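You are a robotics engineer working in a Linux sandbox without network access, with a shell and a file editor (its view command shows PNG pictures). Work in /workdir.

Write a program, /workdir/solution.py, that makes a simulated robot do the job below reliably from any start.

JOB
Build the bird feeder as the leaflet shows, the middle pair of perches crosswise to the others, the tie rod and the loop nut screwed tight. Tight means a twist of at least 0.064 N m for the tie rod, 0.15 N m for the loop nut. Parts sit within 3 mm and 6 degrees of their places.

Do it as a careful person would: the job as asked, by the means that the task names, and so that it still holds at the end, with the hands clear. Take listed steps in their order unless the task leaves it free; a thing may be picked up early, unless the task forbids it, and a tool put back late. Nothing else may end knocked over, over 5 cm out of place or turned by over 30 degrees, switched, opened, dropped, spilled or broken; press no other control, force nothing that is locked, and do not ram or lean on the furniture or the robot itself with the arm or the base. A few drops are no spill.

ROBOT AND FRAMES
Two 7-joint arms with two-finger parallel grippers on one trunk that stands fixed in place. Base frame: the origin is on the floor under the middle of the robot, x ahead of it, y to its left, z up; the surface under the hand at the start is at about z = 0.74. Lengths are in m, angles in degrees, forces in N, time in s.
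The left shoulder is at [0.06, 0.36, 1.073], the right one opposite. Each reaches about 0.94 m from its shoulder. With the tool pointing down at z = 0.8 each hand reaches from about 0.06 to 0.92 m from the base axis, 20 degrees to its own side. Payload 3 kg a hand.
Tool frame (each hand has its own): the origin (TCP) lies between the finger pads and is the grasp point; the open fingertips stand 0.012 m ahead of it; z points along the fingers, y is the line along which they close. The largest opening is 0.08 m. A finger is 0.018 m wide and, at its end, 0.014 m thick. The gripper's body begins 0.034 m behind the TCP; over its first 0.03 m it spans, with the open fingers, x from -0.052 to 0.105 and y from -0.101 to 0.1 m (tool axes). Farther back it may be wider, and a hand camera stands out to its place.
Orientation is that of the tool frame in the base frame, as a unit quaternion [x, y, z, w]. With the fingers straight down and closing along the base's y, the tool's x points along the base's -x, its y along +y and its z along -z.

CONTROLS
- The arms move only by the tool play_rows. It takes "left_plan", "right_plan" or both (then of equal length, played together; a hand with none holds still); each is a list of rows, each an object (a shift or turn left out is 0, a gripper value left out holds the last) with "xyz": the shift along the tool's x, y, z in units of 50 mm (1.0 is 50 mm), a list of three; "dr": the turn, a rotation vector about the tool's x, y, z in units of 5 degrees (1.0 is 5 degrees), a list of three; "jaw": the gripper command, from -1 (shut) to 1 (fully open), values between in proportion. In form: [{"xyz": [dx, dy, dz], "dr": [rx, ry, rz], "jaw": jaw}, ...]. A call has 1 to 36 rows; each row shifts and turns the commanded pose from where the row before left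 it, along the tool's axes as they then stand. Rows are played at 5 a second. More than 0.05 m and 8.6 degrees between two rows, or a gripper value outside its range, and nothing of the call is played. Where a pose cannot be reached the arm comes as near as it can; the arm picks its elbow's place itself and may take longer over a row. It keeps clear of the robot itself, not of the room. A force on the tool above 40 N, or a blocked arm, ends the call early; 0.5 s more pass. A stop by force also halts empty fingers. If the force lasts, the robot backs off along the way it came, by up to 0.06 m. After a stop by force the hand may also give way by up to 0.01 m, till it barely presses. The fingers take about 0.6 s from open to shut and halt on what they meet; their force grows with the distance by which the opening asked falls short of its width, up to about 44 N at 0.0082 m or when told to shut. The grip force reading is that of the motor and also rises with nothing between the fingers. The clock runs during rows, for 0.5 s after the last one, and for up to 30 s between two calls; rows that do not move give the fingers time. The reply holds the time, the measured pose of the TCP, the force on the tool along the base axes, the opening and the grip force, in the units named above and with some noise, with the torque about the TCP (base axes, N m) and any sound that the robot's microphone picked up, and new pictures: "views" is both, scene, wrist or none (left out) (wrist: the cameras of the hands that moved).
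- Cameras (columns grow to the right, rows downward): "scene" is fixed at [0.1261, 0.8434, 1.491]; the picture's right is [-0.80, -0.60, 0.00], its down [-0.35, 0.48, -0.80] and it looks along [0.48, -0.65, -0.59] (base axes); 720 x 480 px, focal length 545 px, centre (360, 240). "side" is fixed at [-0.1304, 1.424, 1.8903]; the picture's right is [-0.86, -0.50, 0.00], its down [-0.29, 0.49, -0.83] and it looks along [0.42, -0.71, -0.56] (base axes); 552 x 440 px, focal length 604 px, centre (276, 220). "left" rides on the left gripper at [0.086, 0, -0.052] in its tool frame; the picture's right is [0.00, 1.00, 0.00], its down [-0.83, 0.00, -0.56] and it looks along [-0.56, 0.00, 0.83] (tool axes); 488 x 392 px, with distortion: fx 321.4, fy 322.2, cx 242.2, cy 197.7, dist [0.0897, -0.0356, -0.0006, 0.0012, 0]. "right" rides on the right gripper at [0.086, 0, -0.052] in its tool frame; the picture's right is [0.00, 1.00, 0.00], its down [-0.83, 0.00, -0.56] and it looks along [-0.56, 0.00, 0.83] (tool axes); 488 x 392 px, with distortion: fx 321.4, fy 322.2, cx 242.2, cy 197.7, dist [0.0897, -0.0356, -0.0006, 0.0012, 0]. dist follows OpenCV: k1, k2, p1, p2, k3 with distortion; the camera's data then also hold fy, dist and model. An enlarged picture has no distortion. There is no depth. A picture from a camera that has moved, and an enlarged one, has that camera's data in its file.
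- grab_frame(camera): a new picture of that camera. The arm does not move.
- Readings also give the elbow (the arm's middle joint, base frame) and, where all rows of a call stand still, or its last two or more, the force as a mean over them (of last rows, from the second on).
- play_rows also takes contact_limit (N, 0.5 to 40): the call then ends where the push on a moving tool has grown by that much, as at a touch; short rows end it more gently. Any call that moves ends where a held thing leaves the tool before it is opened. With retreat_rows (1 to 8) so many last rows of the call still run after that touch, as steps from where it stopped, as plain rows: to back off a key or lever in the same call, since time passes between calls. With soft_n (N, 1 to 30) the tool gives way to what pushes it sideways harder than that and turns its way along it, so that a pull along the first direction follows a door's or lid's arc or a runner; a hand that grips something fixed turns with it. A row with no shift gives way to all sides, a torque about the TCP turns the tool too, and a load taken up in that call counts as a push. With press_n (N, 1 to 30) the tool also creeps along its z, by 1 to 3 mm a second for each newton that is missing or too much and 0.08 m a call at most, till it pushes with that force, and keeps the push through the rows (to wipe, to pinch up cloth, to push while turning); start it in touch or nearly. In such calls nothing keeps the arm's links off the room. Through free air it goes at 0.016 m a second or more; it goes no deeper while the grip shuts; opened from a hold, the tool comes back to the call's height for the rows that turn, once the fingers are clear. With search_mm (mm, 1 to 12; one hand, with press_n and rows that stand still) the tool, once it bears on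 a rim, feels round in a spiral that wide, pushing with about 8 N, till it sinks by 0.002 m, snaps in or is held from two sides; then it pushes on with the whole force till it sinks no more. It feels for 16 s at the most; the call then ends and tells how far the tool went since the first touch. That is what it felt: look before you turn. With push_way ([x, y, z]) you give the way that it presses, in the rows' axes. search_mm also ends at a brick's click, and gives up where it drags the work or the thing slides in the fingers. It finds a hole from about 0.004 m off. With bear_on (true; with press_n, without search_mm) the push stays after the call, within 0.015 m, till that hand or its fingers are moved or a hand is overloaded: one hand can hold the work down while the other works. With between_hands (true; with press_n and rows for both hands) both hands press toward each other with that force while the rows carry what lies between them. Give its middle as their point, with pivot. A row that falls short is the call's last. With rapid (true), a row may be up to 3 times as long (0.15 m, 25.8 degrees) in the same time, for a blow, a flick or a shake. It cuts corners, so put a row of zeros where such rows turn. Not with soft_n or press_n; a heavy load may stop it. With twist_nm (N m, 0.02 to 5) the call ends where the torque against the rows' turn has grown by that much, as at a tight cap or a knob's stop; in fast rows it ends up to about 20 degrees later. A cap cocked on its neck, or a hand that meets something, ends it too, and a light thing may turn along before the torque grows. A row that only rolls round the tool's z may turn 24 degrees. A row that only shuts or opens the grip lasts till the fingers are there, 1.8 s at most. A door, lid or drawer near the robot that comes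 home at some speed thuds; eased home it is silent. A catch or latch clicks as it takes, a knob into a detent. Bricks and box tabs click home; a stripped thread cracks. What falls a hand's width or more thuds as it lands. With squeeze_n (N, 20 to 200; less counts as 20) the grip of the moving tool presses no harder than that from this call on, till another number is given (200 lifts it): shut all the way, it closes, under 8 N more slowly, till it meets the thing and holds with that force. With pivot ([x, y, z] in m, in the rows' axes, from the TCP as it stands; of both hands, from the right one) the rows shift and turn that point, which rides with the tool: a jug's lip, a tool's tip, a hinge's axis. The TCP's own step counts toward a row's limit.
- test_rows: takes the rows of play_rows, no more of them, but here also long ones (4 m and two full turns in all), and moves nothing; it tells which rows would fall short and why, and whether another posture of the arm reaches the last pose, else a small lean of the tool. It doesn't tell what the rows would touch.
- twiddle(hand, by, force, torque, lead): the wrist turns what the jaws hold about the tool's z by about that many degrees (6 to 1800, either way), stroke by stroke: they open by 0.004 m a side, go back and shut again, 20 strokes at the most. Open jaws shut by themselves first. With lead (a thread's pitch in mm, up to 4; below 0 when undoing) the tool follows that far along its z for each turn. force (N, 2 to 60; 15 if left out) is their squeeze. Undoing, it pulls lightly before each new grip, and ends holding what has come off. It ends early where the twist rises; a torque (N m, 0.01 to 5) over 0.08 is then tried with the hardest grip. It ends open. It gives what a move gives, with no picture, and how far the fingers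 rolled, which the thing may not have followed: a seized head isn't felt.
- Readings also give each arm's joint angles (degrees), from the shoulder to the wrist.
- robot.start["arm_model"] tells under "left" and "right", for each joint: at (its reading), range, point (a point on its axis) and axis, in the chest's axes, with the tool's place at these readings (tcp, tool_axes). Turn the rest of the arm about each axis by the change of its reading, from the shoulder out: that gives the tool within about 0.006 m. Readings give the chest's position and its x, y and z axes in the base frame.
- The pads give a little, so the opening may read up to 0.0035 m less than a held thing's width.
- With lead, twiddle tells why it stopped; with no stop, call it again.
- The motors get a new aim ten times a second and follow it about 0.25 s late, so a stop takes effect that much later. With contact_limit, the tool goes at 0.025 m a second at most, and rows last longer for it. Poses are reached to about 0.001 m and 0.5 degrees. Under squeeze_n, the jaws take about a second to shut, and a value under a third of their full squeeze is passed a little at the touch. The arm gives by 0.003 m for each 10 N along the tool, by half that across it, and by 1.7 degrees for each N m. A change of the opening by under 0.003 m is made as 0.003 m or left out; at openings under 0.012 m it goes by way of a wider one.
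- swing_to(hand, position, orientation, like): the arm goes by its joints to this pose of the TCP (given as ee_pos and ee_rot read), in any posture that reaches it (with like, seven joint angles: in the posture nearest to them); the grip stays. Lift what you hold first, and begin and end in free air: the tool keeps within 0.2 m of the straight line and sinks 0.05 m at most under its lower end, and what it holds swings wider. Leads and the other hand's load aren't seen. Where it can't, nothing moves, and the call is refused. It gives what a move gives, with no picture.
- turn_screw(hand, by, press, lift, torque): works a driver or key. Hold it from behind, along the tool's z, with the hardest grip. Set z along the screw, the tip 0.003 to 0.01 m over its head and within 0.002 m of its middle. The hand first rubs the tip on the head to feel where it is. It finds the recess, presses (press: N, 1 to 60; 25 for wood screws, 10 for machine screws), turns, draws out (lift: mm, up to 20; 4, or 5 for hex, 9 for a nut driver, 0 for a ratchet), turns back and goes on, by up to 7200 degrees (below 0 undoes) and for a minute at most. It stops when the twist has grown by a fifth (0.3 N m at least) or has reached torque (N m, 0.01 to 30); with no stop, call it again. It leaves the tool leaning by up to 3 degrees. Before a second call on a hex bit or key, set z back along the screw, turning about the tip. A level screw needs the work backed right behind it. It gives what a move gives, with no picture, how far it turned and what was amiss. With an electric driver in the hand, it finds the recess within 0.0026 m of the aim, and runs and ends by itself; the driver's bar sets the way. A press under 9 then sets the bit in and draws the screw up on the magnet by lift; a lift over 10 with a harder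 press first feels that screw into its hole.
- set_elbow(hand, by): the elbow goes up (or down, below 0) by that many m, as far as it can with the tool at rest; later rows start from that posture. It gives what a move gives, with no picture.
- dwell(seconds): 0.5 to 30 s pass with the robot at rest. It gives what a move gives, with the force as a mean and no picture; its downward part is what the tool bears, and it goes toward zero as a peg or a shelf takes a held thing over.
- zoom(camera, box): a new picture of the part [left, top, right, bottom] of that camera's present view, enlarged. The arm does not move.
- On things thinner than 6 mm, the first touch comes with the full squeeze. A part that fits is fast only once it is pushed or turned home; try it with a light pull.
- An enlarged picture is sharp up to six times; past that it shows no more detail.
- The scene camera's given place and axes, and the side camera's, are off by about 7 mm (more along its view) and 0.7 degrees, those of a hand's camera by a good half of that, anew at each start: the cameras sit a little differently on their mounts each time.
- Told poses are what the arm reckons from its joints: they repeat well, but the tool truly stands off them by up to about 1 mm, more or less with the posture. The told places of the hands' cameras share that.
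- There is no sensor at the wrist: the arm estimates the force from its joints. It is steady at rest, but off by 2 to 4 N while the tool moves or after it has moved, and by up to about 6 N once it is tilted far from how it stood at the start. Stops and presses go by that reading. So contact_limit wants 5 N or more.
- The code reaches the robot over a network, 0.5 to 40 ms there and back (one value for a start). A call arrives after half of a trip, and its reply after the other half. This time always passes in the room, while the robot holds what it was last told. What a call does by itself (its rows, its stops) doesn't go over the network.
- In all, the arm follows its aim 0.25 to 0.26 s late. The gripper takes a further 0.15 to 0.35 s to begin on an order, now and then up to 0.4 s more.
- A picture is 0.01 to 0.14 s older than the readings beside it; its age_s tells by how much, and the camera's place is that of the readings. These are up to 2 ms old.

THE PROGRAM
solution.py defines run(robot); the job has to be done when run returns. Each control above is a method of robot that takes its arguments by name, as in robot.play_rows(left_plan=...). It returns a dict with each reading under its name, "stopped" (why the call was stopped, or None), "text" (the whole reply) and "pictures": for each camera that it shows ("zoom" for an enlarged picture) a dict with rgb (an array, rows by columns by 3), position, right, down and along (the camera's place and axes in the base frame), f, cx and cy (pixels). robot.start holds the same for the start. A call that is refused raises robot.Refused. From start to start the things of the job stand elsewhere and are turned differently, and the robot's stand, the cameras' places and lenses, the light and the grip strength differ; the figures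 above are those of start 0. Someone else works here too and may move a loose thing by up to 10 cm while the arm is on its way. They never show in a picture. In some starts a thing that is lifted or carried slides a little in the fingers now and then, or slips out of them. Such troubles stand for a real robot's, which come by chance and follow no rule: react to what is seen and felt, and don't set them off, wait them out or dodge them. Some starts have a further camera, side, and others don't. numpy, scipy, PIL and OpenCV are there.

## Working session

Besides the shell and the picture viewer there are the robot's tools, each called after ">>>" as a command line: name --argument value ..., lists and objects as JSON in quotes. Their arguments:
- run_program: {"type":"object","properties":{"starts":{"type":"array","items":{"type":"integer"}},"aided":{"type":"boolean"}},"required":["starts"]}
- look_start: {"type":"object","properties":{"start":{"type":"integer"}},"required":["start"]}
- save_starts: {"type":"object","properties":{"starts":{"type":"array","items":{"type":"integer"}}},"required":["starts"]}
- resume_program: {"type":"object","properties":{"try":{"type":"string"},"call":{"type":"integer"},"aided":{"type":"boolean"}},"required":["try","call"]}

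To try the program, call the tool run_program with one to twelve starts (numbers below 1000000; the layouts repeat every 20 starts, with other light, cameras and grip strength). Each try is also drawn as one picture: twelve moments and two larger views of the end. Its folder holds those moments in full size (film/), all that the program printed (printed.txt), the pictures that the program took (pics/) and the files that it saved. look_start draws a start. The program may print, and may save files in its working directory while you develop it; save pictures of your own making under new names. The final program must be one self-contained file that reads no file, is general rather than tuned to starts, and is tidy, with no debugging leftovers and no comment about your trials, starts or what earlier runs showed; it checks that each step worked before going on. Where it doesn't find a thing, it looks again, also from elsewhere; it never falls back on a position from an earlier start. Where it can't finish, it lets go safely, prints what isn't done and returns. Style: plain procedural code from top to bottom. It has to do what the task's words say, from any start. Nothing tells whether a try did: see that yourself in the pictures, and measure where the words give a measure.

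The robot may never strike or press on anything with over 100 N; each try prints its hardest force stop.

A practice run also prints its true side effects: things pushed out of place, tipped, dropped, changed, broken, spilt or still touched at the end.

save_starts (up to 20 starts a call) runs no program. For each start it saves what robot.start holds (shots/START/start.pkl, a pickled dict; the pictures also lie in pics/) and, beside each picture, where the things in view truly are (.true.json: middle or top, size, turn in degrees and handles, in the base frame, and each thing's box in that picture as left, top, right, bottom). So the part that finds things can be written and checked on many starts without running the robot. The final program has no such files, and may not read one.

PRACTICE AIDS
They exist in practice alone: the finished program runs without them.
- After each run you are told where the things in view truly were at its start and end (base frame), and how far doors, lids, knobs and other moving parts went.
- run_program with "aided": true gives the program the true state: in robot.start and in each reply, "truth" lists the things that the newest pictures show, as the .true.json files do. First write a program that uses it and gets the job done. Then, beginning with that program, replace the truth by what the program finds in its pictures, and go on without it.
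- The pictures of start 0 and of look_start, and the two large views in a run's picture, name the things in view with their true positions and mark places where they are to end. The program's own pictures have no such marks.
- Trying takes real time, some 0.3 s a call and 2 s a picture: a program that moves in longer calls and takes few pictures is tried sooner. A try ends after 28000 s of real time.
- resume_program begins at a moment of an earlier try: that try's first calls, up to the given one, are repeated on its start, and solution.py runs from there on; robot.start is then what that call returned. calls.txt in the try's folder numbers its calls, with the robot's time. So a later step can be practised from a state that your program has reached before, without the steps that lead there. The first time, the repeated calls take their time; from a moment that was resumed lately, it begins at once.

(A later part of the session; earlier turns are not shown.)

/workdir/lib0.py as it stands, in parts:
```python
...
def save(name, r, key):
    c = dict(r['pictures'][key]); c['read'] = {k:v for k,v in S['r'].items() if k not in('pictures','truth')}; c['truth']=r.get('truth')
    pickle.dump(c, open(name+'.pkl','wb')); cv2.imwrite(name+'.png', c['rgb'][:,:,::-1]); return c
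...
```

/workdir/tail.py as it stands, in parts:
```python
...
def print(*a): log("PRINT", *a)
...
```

>>> run_program --starts '[200,201,202,203,204,205,206,207,208,209]'

```text
start 200: the program ran to its end; ended at 1377 s after 838 calls; force stops 0; side effects: none; picture: runs/038_start200/film.png
truly, at the start (base frame, m): feeder dish middle [0.595, 0.029, 0.75], turned 173.0 degrees; seed cone middle [0.492, 0.382, 0.754], turned 149.0 degrees; port block middle [0.38, 0.133, 0.759], turned -79.0 degrees; perch middle [0.73, -0.099, 0.746], turned 173.0 degrees; perch middle [0.633, -0.17, 0.761], turned 179.0 degrees; seed tube middle [0.38, 0.28, 0.765], turned 109.0 degrees; port block middle [0.48, 0.233, 0.759], turned -104.0 degrees; perch middle [0.632, -0.206, 0.761], turned 179.0 degrees; perch middle [0.632, -0.242, 0.761], turned 179.0 degrees; seed tube middle [0.406, 0.404, 0.765], turned 107.0 degrees; port block middle [0.615, 0.204, 0.759], turned -148.0 degrees; perch middle [0.631, -0.278, 0.761], turned 179.0 degrees; perch middle [0.63, -0.314, 0.761], turned 179.0 degrees; seed tube middle [0.571, 0.37, 0.765], turned -57.0 degrees; feeder roof middle [0.448, -0.158, 0.76], turned -12.0 degrees; tie rod middle [0.652, -0.361, 0.888], turned -91.0 degrees
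truly, at the end (base frame, m): feeder dish middle [0.597, 0.027, 0.75], turned 105.0 degrees; seed cone middle [0.597, 0.026, 0.774], turned 30.0 degrees; port block middle [0.597, 0.027, 0.774], turned -75.0 degrees; perch middle [0.613, -0.031, 0.921], turned -75.0 degrees; perch middle [0.656, 0.043, 0.843], turned 15.0 degrees; seed tube middle [0.596, 0.027, 0.969], turned 105.0 degrees; port block middle [0.597, 0.028, 0.93], turned -75.0 degrees; perch middle [0.581, 0.085, 0.765], turned 105.0 degrees; perch middle [0.538, 0.012, 0.843], turned -165.0 degrees; seed tube middle [0.597, 0.028, 0.891], turned 105.0 degrees; port block middle [0.597, 0.027, 0.852], turned -165.0 degrees; perch middle [0.613, -0.032, 0.765], turned -75.0 degrees; perch middle [0.581, 0.086, 0.921], turned 105.0 degrees; seed tube middle [0.597, 0.027, 0.813], turned -75.0 degrees; feeder roof middle [0.597, 0.027, 1.009], turned 15.0 degrees; tie rod middle [0.597, 0.027, 0.896], turned 45.0 degrees
Fitting the perch: the perch doesn't go into its seat.
Fitting the tube: the tube isn't where it was seen.
The feeder is built.

start 201: the program ran to its end; ended at 1315 s after 822 calls; force stops 0; side effects: none; picture: runs/038_start201/film.png
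truly, at the start (base frame, m): feeder dish middle [0.61, -0.051, 0.75], turned 107.0 degrees; seed cone middle [0.396, 0.004, 0.754], turned -119.0 degrees; port block middle [0.381, 0.228, 0.759], turned 92.0 degrees; perch middle [0.376, -0.163, 0.746], turned -142.0 degrees; perch middle [0.571, -0.306, 0.761], turned -156.0 degrees; seed tube middle [0.472, 0.264, 0.765], turned 103.0 degrees; port block middle [0.526, 0.134, 0.759], turned -81.0 degrees; perch middle [0.586, -0.339, 0.761], turned -156.0 degrees; perch middle [0.601, -0.372, 0.761], turned -156.0 degrees; seed tube middle [0.514, 0.436, 0.765], turned -81.0 degrees; port block middle [0.651, 0.151, 0.759], turned 10.0 degrees; perch middle [0.615, -0.405, 0.761], turned -156.0 degrees; perch middle [0.63, -0.438, 0.761], turned -156.0 degrees; seed tube middle [0.65, 0.263, 0.765], turned 163.0 degrees; feeder roof middle [0.428, -0.299, 0.76], turned 85.0 degrees; tie rod middle [0.67, -0.471, 0.888], turned -66.0 degrees
truly, at the end (base frame, m): feeder dish middle [0.61, -0.048, 0.75], turned 81.0 degrees; seed cone middle [0.61, -0.048, 0.774], turned -113.0 degrees; port block middle [0.61, -0.048, 0.774], turned 172.0 degrees; perch middle [0.551, -0.04, 0.921], turned 173.0 degrees; perch middle [0.55, -0.04, 0.765], turned 172.0 degrees; seed tube middle [0.611, -0.047, 0.891], turned 83.0 degrees; port block middle [0.611, -0.047, 0.93], turned 173.0 degrees; perch middle [0.603, -0.108, 0.843], turned -97.0 degrees; perch middle [0.618, 0.013, 0.843], turned 83.0 degrees; seed tube middle [0.611, -0.048, 0.969], turned 173.0 degrees; port block middle [0.611, -0.048, 0.852], turned -97.0 degrees; perch middle [0.67, -0.056, 0.765], turned -8.0 degrees; perch middle [0.672, -0.055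, 0.921], turned -7.0 degrees; seed tube middle [0.61, -0.048, 0.813], turned -7.0 degrees; feeder roof middle [0.61, -0.048, 1.009], turned 83.0 degrees; tie rod middle [0.61, -0.048, 0.896], turned 142.0 degrees
Fitting the perch: the perch doesn't go into its seat.
The feeder is built.

start 202: the program ran to its end; ended at 1306 s after 800 calls; force stops 0; side effects: none; picture: runs/038_start202/film.png
truly, at the start (base frame, m): feeder dish middle [0.664, 0.045, 0.75], turned -10.0 degrees; seed cone middle [0.483, 0.389, 0.754], turned -168.0 degrees; port block middle [0.441, 0.234, 0.759], turned 166.0 degrees; perch middle [0.832, 0.036, 0.746], turned 86.0 degrees; perch middle [0.614, -0.125, 0.761], turned 170.0 degrees; seed tube middle [0.785, 0.345, 0.765], turned 77.0 degrees; port block middle [0.655, 0.201, 0.759], turned -90.0 degrees; perch middle [0.607, -0.16, 0.761], turned 170.0 degrees; perch middle [0.601, -0.195, 0.761], turned 170.0 degrees; seed tube middle [0.548, 0.273, 0.765], turned 133.0 degrees; port block middle [0.491, 0.026, 0.759], turned 66.0 degrees; perch middle [0.595, -0.231, 0.761], turned 170.0 degrees; perch middle [0.616, -0.436, 0.746], turned -13.0 degrees; seed tube middle [0.765, 0.186, 0.765], turned 149.0 degrees; feeder roof middle [0.469, -0.203, 0.76], turned 85.0 degrees; tie rod middle [0.603, -0.316, 0.888], turned -100.0 degrees
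truly, at the end (base frame, m): feeder dish middle [0.665, 0.046, 0.75], turned 99.0 degrees; seed cone middle [0.665, 0.045, 0.774], turned 96.0 degrees; port block middle [0.665, 0.046, 0.852], turned 9.0 degrees; perch middle [0.674, -0.014, 0.921], turned -81.0 degrees; perch middle [0.725, 0.056, 0.843], turned 9.0 degrees; seed tube middle [0.665, 0.046, 0.891], turned 9.0 degrees; port block middle [0.665, 0.046, 0.93], turned -81.0 degrees; perch middle [0.675, -0.014, 0.765], turned -81.0 degrees; perch middle [0.605, 0.036, 0.843], turned -171.0 degrees; seed tube middle [0.665, 0.046, 0.813], turned 9.0 degrees; port block middle [0.665, 0.046, 0.774], turned -81.0 degrees; perch middle [0.656, 0.106, 0.921], turned 99.0 degrees; perch middle [0.655, 0.106, 0.765], turned 99.0 degrees; seed tube middle [0.665, 0.046, 0.969], turned 98.0 degrees; feeder roof middle [0.665, 0.046, 1.009], turned 98.0 degrees; tie rod middle [0.665, 0.046, 0.896], turned -171.0 degrees
The feeder is built.

start 203: the program ran to its end; ended at 1312 s after 820 calls; force stops 0; side effects: none; picture: runs/038_start203/film.png
truly, at the start (base frame, m): feeder dish middle [0.466, -0.001, 0.75], turned 169.0 degrees; seed cone middle [0.374, 0.168, 0.754], turned -45.0 degrees; port block middle [0.484, 0.239, 0.759], turned 27.0 degrees; perch middle [0.586, 0.11, 0.746], turned 87.0 degrees; perch middle [0.656, -0.13, 0.761], turned -162.0 degrees; seed tube middle [0.589, 0.207, 0.765], turned -101.0 degrees; port block middle [0.642, -0.014, 0.759], turned -178.0 degrees; perch middle [0.667, -0.164, 0.761], turned -162.0 degrees; perch middle [0.678, -0.198, 0.761], turned -162.0 degrees; seed tube middle [0.43, 0.353, 0.765], turned 59.0 degrees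; port block middle [0.677, 0.18, 0.759], turned -84.0 degrees; perch middle [0.69, -0.232, 0.761], turned -162.0 degrees; perch middle [0.652, -0.294, 0.746], turned -156.0 degrees; seed tube middle [0.713, 0.295, 0.765], turned -68.0 degrees; feeder roof middle [0.503, -0.244, 0.76], turned -160.0 degrees; tie rod middle [0.737, -0.304, 0.888], turned -72.0 degrees
truly, at the end (base frame, m): feeder dish middle [0.466, 0.001, 0.75], turned 4.0 degrees; seed cone middle [0.466, 0.001, 0.774], turned -41.0 degrees; port block middle [0.465, 0.001, 0.852], turned -86.0 degrees; perch middle [0.461, 0.062, 0.843], turned 94.0 degrees; perch middle [0.405, -0.003, 0.765], turned -176.0 degrees; seed tube middle [0.466, 0.001, 0.891], turned -176.0 degrees; port block middle [0.466, 0.001, 0.774], turned 4.0 degrees; perch middle [0.47, -0.059, 0.843], turned -86.0 degrees; perch middle [0.405, -0.002, 0.921], turned -177.0 degrees; seed tube middle [0.465, 0.001, 0.813], turned 94.0 degrees; port block middle [0.465, 0.001, 0.93], turned -177.0 degrees; perch middle [0.526, 0.005, 0.921], turned 3.0 degrees; perch middle [0.526, 0.005, 0.765], turned 4.0 degrees; seed tube middle [0.466, 0.001, 0.969], turned -177.0 degrees; feeder roof middle [0.466, 0.001, 1.009], turned -87.0 degrees; tie rod middle [0.466, 0.001, 0.896], turned -56.0 degrees
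Fitting the perch: the perch isn't where it was seen.
The feeder is built.

start 204: the program ran to its end; ended at 1453 s after 870 calls; force stops 0; side effects: none; picture: runs/038_start204/film.png
truly, at the start (base frame, m): feeder dish middle [0.44, -0.048, 0.75], turned -6.0 degrees; seed cone middle [0.392, 0.41, 0.754], turned 57.0 degrees; port block middle [0.47, 0.294, 0.759], turned 85.0 degrees; perch middle [0.779, -0.152, 0.746], turned -45.0 degrees; perch middle [0.657, -0.126, 0.761], turned 172.0 degrees; seed tube middle [0.53, 0.175, 0.765], turned -42.0 degrees; port block middle [0.622, 0.315, 0.759], turned -174.0 degrees; perch middle [0.652, -0.161, 0.761], turned 172.0 degrees; perch middle [0.647, -0.197, 0.761], turned 172.0 degrees; seed tube middle [0.408, 0.087, 0.765], turned 161.0 degrees; port block middle [0.662, 0.166, 0.759], turned -82.0 degrees; perch middle [0.642, -0.232, 0.761], turned 172.0 degrees; perch middle [0.637, -0.268, 0.761], turned 172.0 degrees; seed tube middle [0.561, 0.46, 0.765], turned 57.0 degrees; feeder roof middle [0.613, 0.035, 0.76], turned -1.0 degrees; tie rod middle [0.653, -0.318, 0.888], turned -98.0 degrees
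truly, at the end (base frame, m): feeder dish middle [0.441, -0.051, 0.75], turned 76.0 degrees; seed cone middle [0.441, -0.051, 0.774], turned 149.0 degrees; port block middle [0.441, -0.051, 0.774], turned 166.0 degrees; perch middle [0.5, -0.068, 0.921], turned -16.0 degrees; perch middle [0.456, 0.007, 0.843], turned 75.0 degrees; seed tube middle [0.441, -0.052, 0.891], turned -105.0 degrees; port block middle [0.441, -0.052, 0.852], turned 75.0 degrees; perch middle [0.425, -0.111, 0.843], turned -105.0 degrees; perch middle [0.383, -0.035, 0.921], turned 164.0 degrees; seed tube middle [0.441, -0.052, 0.813], turned -14.0 degrees; port block middle [0.441, -0.051, 0.93], turned 164.0 degrees; perch middle [0.5, -0.065, 0.765], turned -14.0 degrees; perch middle [0.381, -0.037, 0.765], turned 166.0 degrees; seed tube middle [0.441, -0.051, 0.969], turned -16.0 degrees; feeder roof middle [0.441, -0.051, 1.009], turned -16.0 degrees; tie rod middle [0.441, -0.051, 0.896], turned 159.0 degrees
Fitting the rod: the rod has slipped out of the fingers.
The feeder is built.

start 205: the program ran to its end; ended at 1544 s after 925 calls; force stops 1, the hardest at 40 N; side effects: none; picture: runs/038_start205/film.png
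truly, at the start (base frame, m): feeder dish middle [0.519, 0.077, 0.75], turned -178.0 degrees; seed cone middle [0.623, 0.417, 0.754], turned 133.0 degrees; port block middle [0.338, 0.087, 0.759], turned -133.0 degrees; perch middle [0.699, 0.1, 0.746], turned 84.0 degrees; perch middle [0.693, -0.045, 0.761], turned 167.0 degrees; seed tube middle [0.463, 0.384, 0.765], turned -1.0 degrees; port block middle [0.35, 0.215, 0.759], turned -41.0 degrees; perch middle [0.685, -0.08, 0.761], turned 167.0 degrees; perch middle [0.676, -0.115, 0.761], turned 167.0 degrees; seed tube middle [0.74, 0.223, 0.765], turned -32.0 degrees; port block middle [0.553, 0.247, 0.759], turned -47.0 degrees; perch middle [0.668, -0.15, 0.761], turned 167.0 degrees; perch middle [0.536, -0.34, 0.746], turned -128.0 degrees; seed tube middle [0.54, 0.377, 0.765], turned 13.0 degrees; feeder roof middle [0.529, -0.112, 0.76], turned 3.0 degrees; tie rod middle [0.671, -0.236, 0.888], turned -103.0 degrees
truly, at the end (base frame, m): feeder dish middle [0.517, 0.076, 0.75], turned -140.0 degrees; seed cone middle [0.517, 0.075, 0.774], turned -159.0 degrees; port block middle [0.517, 0.075, 0.93], turned 40.0 degrees; perch middle [0.564, 0.115, 0.921], turned 40.0 degrees; perch middle [0.556, 0.029, 0.843], turned -50.0 degrees; seed tube middle [0.518, 0.075, 0.891], turned -50.0 degrees; port block middle [0.518, 0.076, 0.774], turned 40.0 degrees; perch middle [0.471, 0.037, 0.921], turned -140.0 degrees; perch middle [0.471, 0.037, 0.765], turned -140.0 degrees; seed tube middle [0.517, 0.076, 0.969], turned -140.0 degrees; port block middle [0.517, 0.075, 0.852], turned 130.0 degrees; perch middle [0.478, 0.122, 0.843], turned 130.0 degrees; perch middle [0.564, 0.115, 0.765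], turned 40.0 degrees; seed tube middle [0.518, 0.075, 0.813], turned -140.0 degrees; feeder roof middle [0.517, 0.076, 1.009], turned -50.0 degrees; tie rod middle [0.517, 0.076, 0.896], turned 164.0 degrees
Fitting the rod: the rod has slid in the fingers.
Fitting the rod: the fingers have missed the rod.
Fitting the rod: the rod doesn't get tight.
Fitting the block: the block has slipped out of the fingers.
Fitting the block: the block has slipped out of the fingers.
Fitting the tube: the tie rod isn't where it was seen.
The feeder is built.

start 206: the program ran to its end; ended at 1688 s after 1015 calls; force stops 0; side effects: none; picture: runs/038_start206/film.png
truly, at the start (base frame, m): feeder dish middle [0.614, 0.254, 0.75], turned 1.0 degrees; seed cone middle [0.605, 0.507, 0.754], turned -43.0 degrees; port block middle [0.382, 0.329, 0.759], turned -67.0 degrees; perch middle [0.611, -0.021, 0.746], turned -24.0 degrees; perch middle [0.727, -0.075, 0.761], turned 164.0 degrees; seed tube middle [0.449, 0.465, 0.765], turned 126.0 degrees; port block middle [0.496, 0.639, 0.759], turned -115.0 degrees; perch middle [0.717, -0.109, 0.761], turned 164.0 degrees; perch middle [0.707, -0.144, 0.761], turned 164.0 degrees; seed tube middle [0.463, 0.173, 0.765], turned 154.0 degrees; port block middle [0.626, 0.072, 0.759], turned 18.0 degrees; perch middle [0.697, -0.178, 0.761], turned 164.0 degrees; perch middle [0.686, -0.213, 0.761], turned 164.0 degrees; seed tube middle [0.386, 0.551, 0.765], turned -175.0 degrees; feeder roof middle [0.428, 0.002, 0.76], turned 56.0 degrees; tie rod middle [0.695, -0.264, 0.888], turned -106.0 degrees
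truly, at the end (base frame, m): feeder dish middle [0.617, 0.252, 0.75], turned 14.0 degrees; seed cone middle [0.616, 0.252, 0.774], turned 32.0 degrees; port block middle [0.618, 0.251, 0.93], turned -166.0 degrees; perch middle [0.559, 0.237, 0.921], turned -166.0 degrees; perch middle [0.604, 0.311, 0.843], turned 104.0 degrees; seed tube middle [0.618, 0.251, 0.891], turned -76.0 degrees; port block middle [0.618, 0.252, 0.774], turned 14.0 degrees; perch middle [0.559, 0.237, 0.765], turned -166.0 degrees; perch middle [0.633, 0.192, 0.843], turned -76.0 degrees; seed tube middle [0.617, 0.252, 0.969], turned -166.0 degrees; port block middle [0.618, 0.251, 0.852], turned 104.0 degrees; perch middle [0.677, 0.267, 0.765], turned 14.0 degrees; perch middle [0.677, 0.266, 0.921], turned 14.0 degrees; seed tube middle [0.618, 0.252, 0.813], turned -166.0 degrees; feeder roof middle [0.617, 0.252, 1.009], turned -76.0 degrees; loop nut middle [0.617, 0.252, 1.053], turned -50.0 degrees
A view is left out: no arm can be brought there
Fitting the perch: the perch doesn't go into its seat.
Fitting the tube: the left arm finds no clear way.
Fitting the roof: the roof doesn't go into its seat.
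Fitting the roof: the roof doesn't go into its seat.
Fitting the roof: the roof doesn't go into its seat.
Fitting the roof: the roof doesn't go into its seat.
The feeder is built.

start 207: the program ran to its end; ended at 1541 s after 928 calls; force stops 0; side effects: none; picture: runs/038_start207/film.png
truly, at the start (base frame, m): feeder dish middle [0.42, 0.068, 0.75], turned -65.0 degrees; seed cone middle [0.539, 0.428, 0.754], turned -138.0 degrees; port block middle [0.339, 0.299, 0.759], turned 110.0 degrees; perch middle [0.584, -0.078, 0.746], turned -20.0 degrees; perch middle [0.666, -0.092, 0.761], turned -179.0 degrees; seed tube middle [0.629, 0.168, 0.765], turned -10.0 degrees; port block middle [0.329, 0.46, 0.759], turned 34.0 degrees; perch middle [0.667, -0.128, 0.761], turned -179.0 degrees; perch middle [0.667, -0.164, 0.761], turned -179.0 degrees; seed tube middle [0.559, 0.337, 0.765], turned 126.0 degrees; port block middle [0.639, 0.039, 0.759], turned 161.0 degrees; perch middle [0.668, -0.2, 0.761], turned -179.0 degrees; perch middle [0.668, -0.236, 0.761], turned -179.0 degrees; seed tube middle [0.444, 0.27, 0.765], turned -161.0 degrees; feeder roof middle [0.377, -0.141, 0.76], turned -136.0 degrees; tie rod middle [0.692, -0.283, 0.888], turned -89.0 degrees
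truly, at the end (base frame, m): feeder dish middle [0.424, 0.066, 0.75], turned -71.0 degrees; seed cone middle [0.424, 0.065, 0.774], turned -149.0 degrees; port block middle [0.424, 0.065, 0.93], turned -161.0 degrees; perch middle [0.481, 0.084, 0.921], turned 19.0 degrees; perch middle [0.482, 0.086, 0.765], turned 20.0 degrees; seed tube middle [0.424, 0.065, 0.813], turned 110.0 degrees; port block middle [0.424, 0.065, 0.852], turned -71.0 degrees; perch middle [0.366, 0.044, 0.921], turned -161.0 degrees; perch middle [0.367, 0.045, 0.765], turned -160.0 degrees; seed tube middle [0.424, 0.064, 0.891], turned 19.0 degrees; port block middle [0.424, 0.065, 0.774], turned -160.0 degrees; perch middle [0.404, 0.122, 0.843], turned 109.0 degrees; perch middle [0.444, 0.007, 0.843], turned -71.0 degrees; seed tube middle [0.424, 0.065, 0.969], turned -161.0 degrees; feeder roof middle [0.424, 0.066, 1.009], turned -71.0 degrees; tie rod middle [0.424, 0.066, 0.896], turned 110.0 degrees
Watching from elsewhere: the left arm finds no clear way
Fitting the block: the right arm finds no clear way.
Fitting the block: the right arm finds no clear way.
Fitting the perch: the perch has moved in the fingers, and leaves the arm no room.
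Fitting the nut: the left hand doesn't see the nut that it is to take.
Fitting the nut: the nut can't be fitted as it was held.
The feeder is built.

start 208: the program ran to its end; ended at 1307 s after 785 calls; force stops 0; side effects: none; picture: runs/038_start208/film.png
truly, at the start (base frame, m): feeder dish middle [0.536, 0.006, 0.75], turned -94.0 degrees; seed cone middle [0.392, 0.416, 0.754], turned -45.0 degrees; port block middle [0.355, 0.032, 0.759], turned 100.0 degrees; perch middle [0.373, -0.103, 0.746], turned 63.0 degrees; perch middle [0.663, -0.112, 0.761], turned -180.0 degrees; seed tube middle [0.445, 0.25, 0.765], turned -152.0 degrees; port block middle [0.328, 0.157, 0.759], turned -11.0 degrees; perch middle [0.663, -0.148, 0.761], turned -180.0 degrees; perch middle [0.663, -0.184, 0.761], turned -180.0 degrees; seed tube middle [0.478, 0.409, 0.765], turned -172.0 degrees; port block middle [0.638, 0.233, 0.759], turned -68.0 degrees; perch middle [0.592, -0.227, 0.75], turned -177.0 degrees; perch middle [0.521, -0.448, 0.746], turned 5.0 degrees; seed tube middle [0.587, 0.336, 0.765], turned -14.0 degrees; feeder roof middle [0.498, -0.177, 0.76], turned 84.0 degrees; tie rod middle [0.685, -0.303, 0.888], turned -90.0 degrees
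truly, at the end (base frame, m): feeder dish middle [0.536, 0.0, 0.75], turned 19.0 degrees; seed cone middle [0.536, 0.001, 0.774], turned 33.0 degrees; port block middle [0.537, 0.0, 0.852], turned -70.0 degrees; perch middle [0.479, -0.02, 0.765], turned -161.0 degrees; perch middle [0.479, -0.02, 0.92], turned -160.0 degrees; seed tube middle [0.536, 0.0, 0.813], turned 19.0 degrees; port block middle [0.536, 0.0, 0.774], turned -161.0 degrees; perch middle [0.516, 0.058, 0.843], turned 110.0 degrees; perch middle [0.557, -0.057, 0.843], turned -70.0 degrees; seed tube middle [0.536, 0.001, 0.89], turned 110.0 degrees; port block middle [0.536, 0.0, 0.929], turned 20.0 degrees; perch middle [0.593, 0.021, 0.921], turned 20.0 degrees; perch middle [0.594, 0.021, 0.765], turned 19.0 degrees; seed tube middle [0.536, 0.001, 0.968], turned -70.0 degrees; feeder roof middle [0.536, 0.001, 1.008], turned 110.0 degrees; tie rod middle [0.536, 0.0, 0.896], turned -130.0 degrees
The feeder is built.

start 209: the program ran to its end; ended at 1339 s after 843 calls; force stops 0; side effects: none; picture: runs/038_start209/film.png
truly, at the start (base frame, m): feeder dish middle [0.435, 0.002, 0.75], turned 95.0 degrees; seed cone middle [0.327, 0.399, 0.754], turned 38.0 degrees; port block middle [0.335, 0.23, 0.759], turned -26.0 degrees; perch middle [0.609, 0.052, 0.746], turned 76.0 degrees; perch middle [0.638, -0.12, 0.746], turned -83.0 degrees; seed tube middle [0.512, 0.262, 0.765], turned -15.0 degrees; port block middle [0.281, 0.08, 0.759], turned 4.0 degrees; perch middle [0.538, -0.197, 0.761], turned -180.0 degrees; perch middle [0.538, -0.233, 0.761], turned -180.0 degrees; seed tube middle [0.445, 0.346, 0.765], turned -12.0 degrees; port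 block middle [0.598, 0.141, 0.759], turned -72.0 degrees; perch middle [0.538, -0.269, 0.761], turned -180.0 degrees; perch middle [0.538, -0.305, 0.761], turned -180.0 degrees; seed tube middle [0.594, 0.314, 0.765], turned -145.0 degrees; feeder roof middle [0.37, -0.191, 0.76], turned 106.0 degrees; tie rod middle [0.56, -0.352, 0.888], turned -90.0 degrees
truly, at the end (base frame, m): feeder dish middle [0.439, 0.002, 0.75], turned -98.0 degrees; seed cone middle [0.439, 0.002, 0.774], turned -166.0 degrees; port block middle [0.439, 0.001, 0.93], turned -7.0 degrees; perch middle [0.5, -0.007, 0.765], turned -7.0 degrees; perch middle [0.379, 0.009, 0.765], turned 173.0 degrees; seed tube middle [0.439, 0.002, 0.969], turned 173.0 degrees; port block middle [0.439, 0.001, 0.852], turned 83.0 degrees; perch middle [0.5, -0.006, 0.921], turned -7.0 degrees; perch middle [0.432, -0.06, 0.843], turned -97.0 degrees; seed tube middle [0.439, 0.001, 0.891], turned 173.0 degrees; port block middle [0.439, 0.001, 0.774], turned 173.0 degrees; perch middle [0.447, 0.061, 0.843], turned 83.0 degrees; perch middle [0.379, 0.008, 0.921], turned 173.0 degrees; seed tube middle [0.439, 0.001, 0.813], turned -7.0 degrees; feeder roof middle [0.439, 0.002, 1.009], turned 83.0 degrees; tie rod middle [0.439, 0.002, 0.896], turned -67.0 degrees
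Fitting the block: the block has slipped out of the fingers.
The feeder is built.
```

```bash
cd /workdir && ls runs/038_start200 runs/038_start200/film && python3 -c "
from PIL import Image
im=Image.open('runs/038_start200/film.png');print(im.size)"; tail -5 runs/038_start200/calls.txt
```

```text
runs/038_start200:
calls.txt
film
film.png
pics
printed.txt
solution.py

runs/038_start200/film:
00_0s.png
01_65s.png
02_124s.png
03_159s.png
04_236s.png
05_333s.png
06_462s.png
07_640s.png
08_879s.png
09_1027s.png
10_1200s.png
11_1377s.png
(1280, 1000)
834 1367.7 s zoom
835 1371.1 s play_rows
836 1373.7 s play_rows
837 1373.7 s zoom
838 1377.1 s swing_to
```

View /workdir/runs/038_start205/film.png

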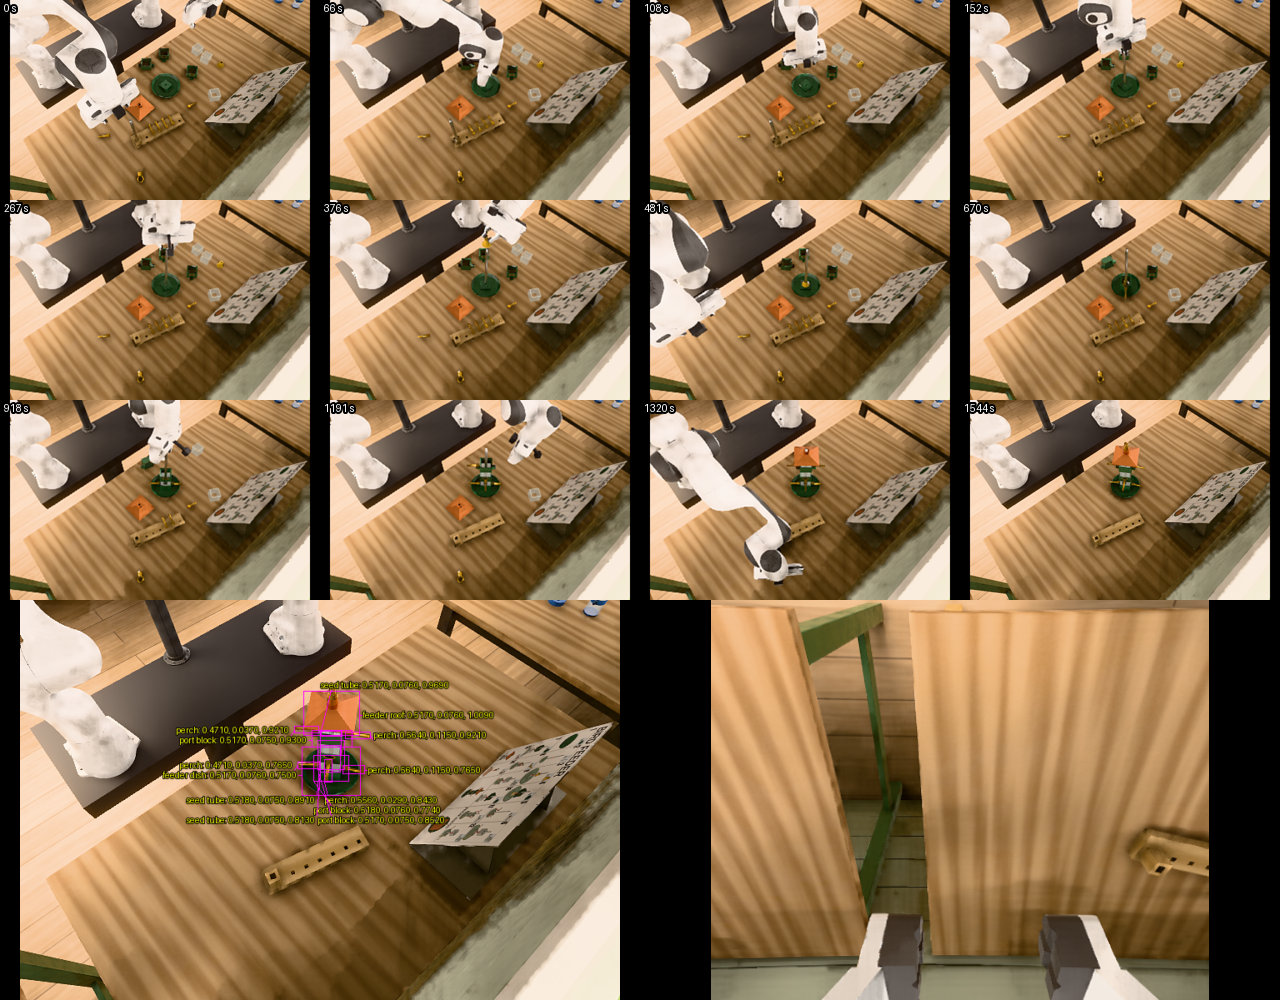

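View /workdir/runs/038_start206/film.png

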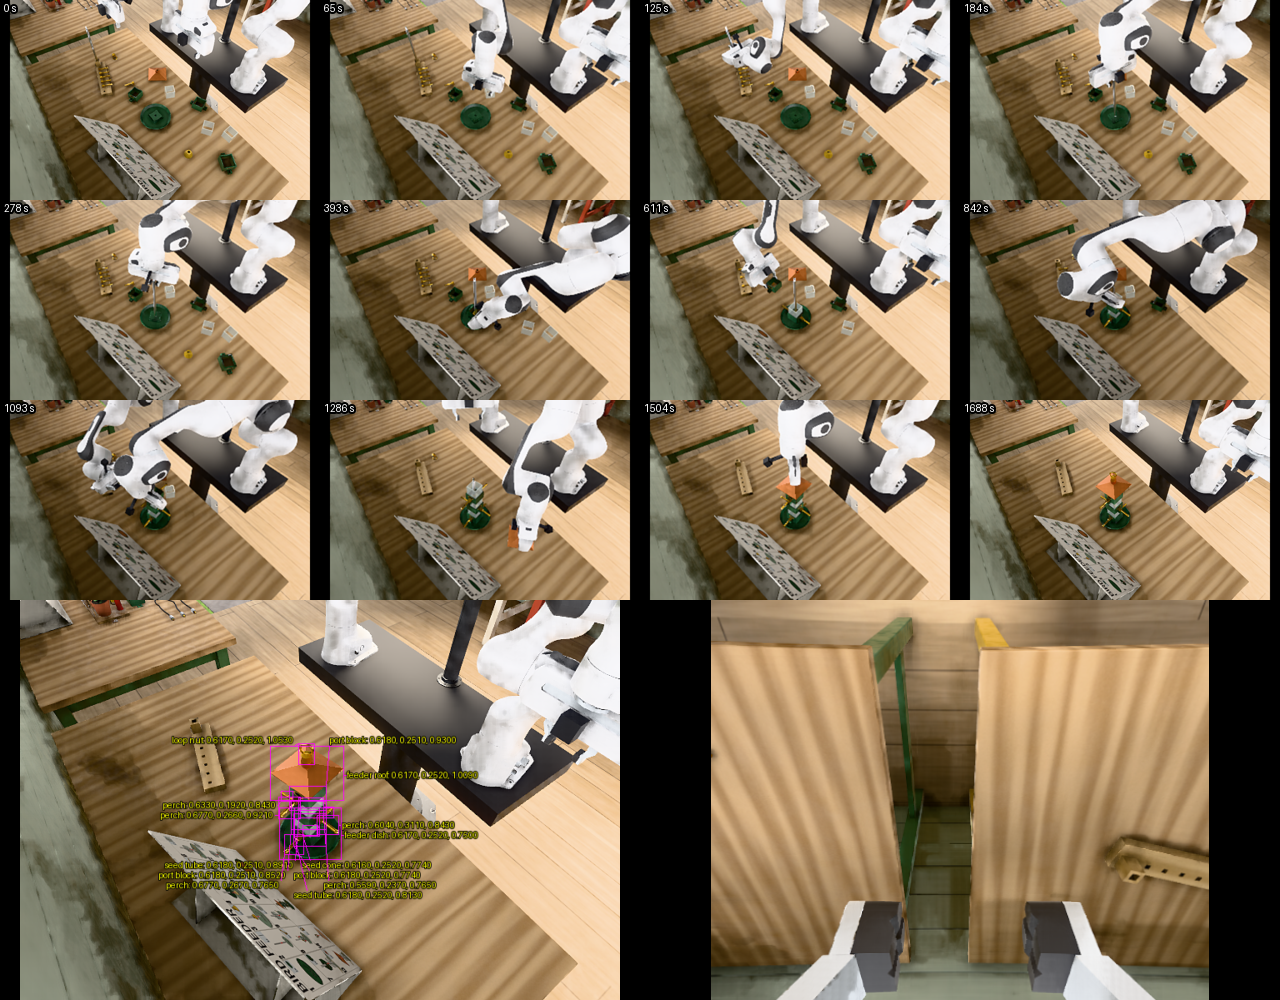

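```bash
cd /workdir && python3 -c "
from PIL import Image
import glob
ims=[]
for s in range(200,210):
    f=sorted(glob.glob(f'runs/038_start{s}/film/11_*'))[0]
    ims.append(Image.open(f).convert('RGB'))
print(ims[0].size)
W,H=460,307
sheet=Image.new('RGB',(W*3,H*4))
for i,im in enumerate(ims): sheet.paste(im.resize((W,H),Image.LANCZOS),(i%3*W,i//3*H))
sheet.save('v/ends.png')
"; grep -n -v "play_rows$\|zoom$\|swing_to$\|grab_frame$" runs/038_start205/calls.txt | head -60; ls runs/038_start205/pics | wc -l; ls runs/038_start205/pics | head -80 | tr '\n' ' '
```

```text
(640, 400)
104:104 251.8 s twiddle
144:144 337.5 s twiddle
418
000_left.json 000_left.png 000_right.json 000_right.png 000_scene.json 000_scene.png 000_side.json 000_side.png 003_zoom.json 003_zoom.png 006_zoom.json 006_zoom.png 008_zoom.json 008_zoom.png 010_zoom.json 010_zoom.png 014_zoom.json 014_zoom.png 016_zoom.json 016_zoom.png 019_zoom.json 019_zoom.png 021_zoom.json 021_zoom.png 024_zoom.json 024_zoom.png 026_zoom.json 026_zoom.png 028_zoom.json 028_zoom.png 032_zoom.json 032_zoom.png 036_zoom.json 036_zoom.png 041_zoom.json 041_zoom.png 044_zoom.json 044_zoom.png 046_zoom.json 046_zoom.png 049_zoom.json 049_zoom.png 051_zoom.json 051_zoom.png 056_zoom.json 056_zoom.png 064_zoom.json 064_zoom.png 074_zoom.json 074_zoom.png 075_zoom.json 075_zoom.png 093_zoom.json 093_zoom.png 106_zoom.json 106_zoom.png 108_zoom.json 108_zoom.png 113_zoom.json 113_zoom.png 130_zoom.json 130_zoom.png 134_zoom.json 134_zoom.png 140_zoom.json 140_zoom.png 142_zoom.json 142_zoom.png 145_zoom.json 145_zoom.png 175_zoom.json 175_zoom.png 179_zoom.json 179_zoom.png 183_zoom.json 183_zoom.png 187_zoom.json 187_zoom.png 190_zoom.json 190_zoom.png 
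```

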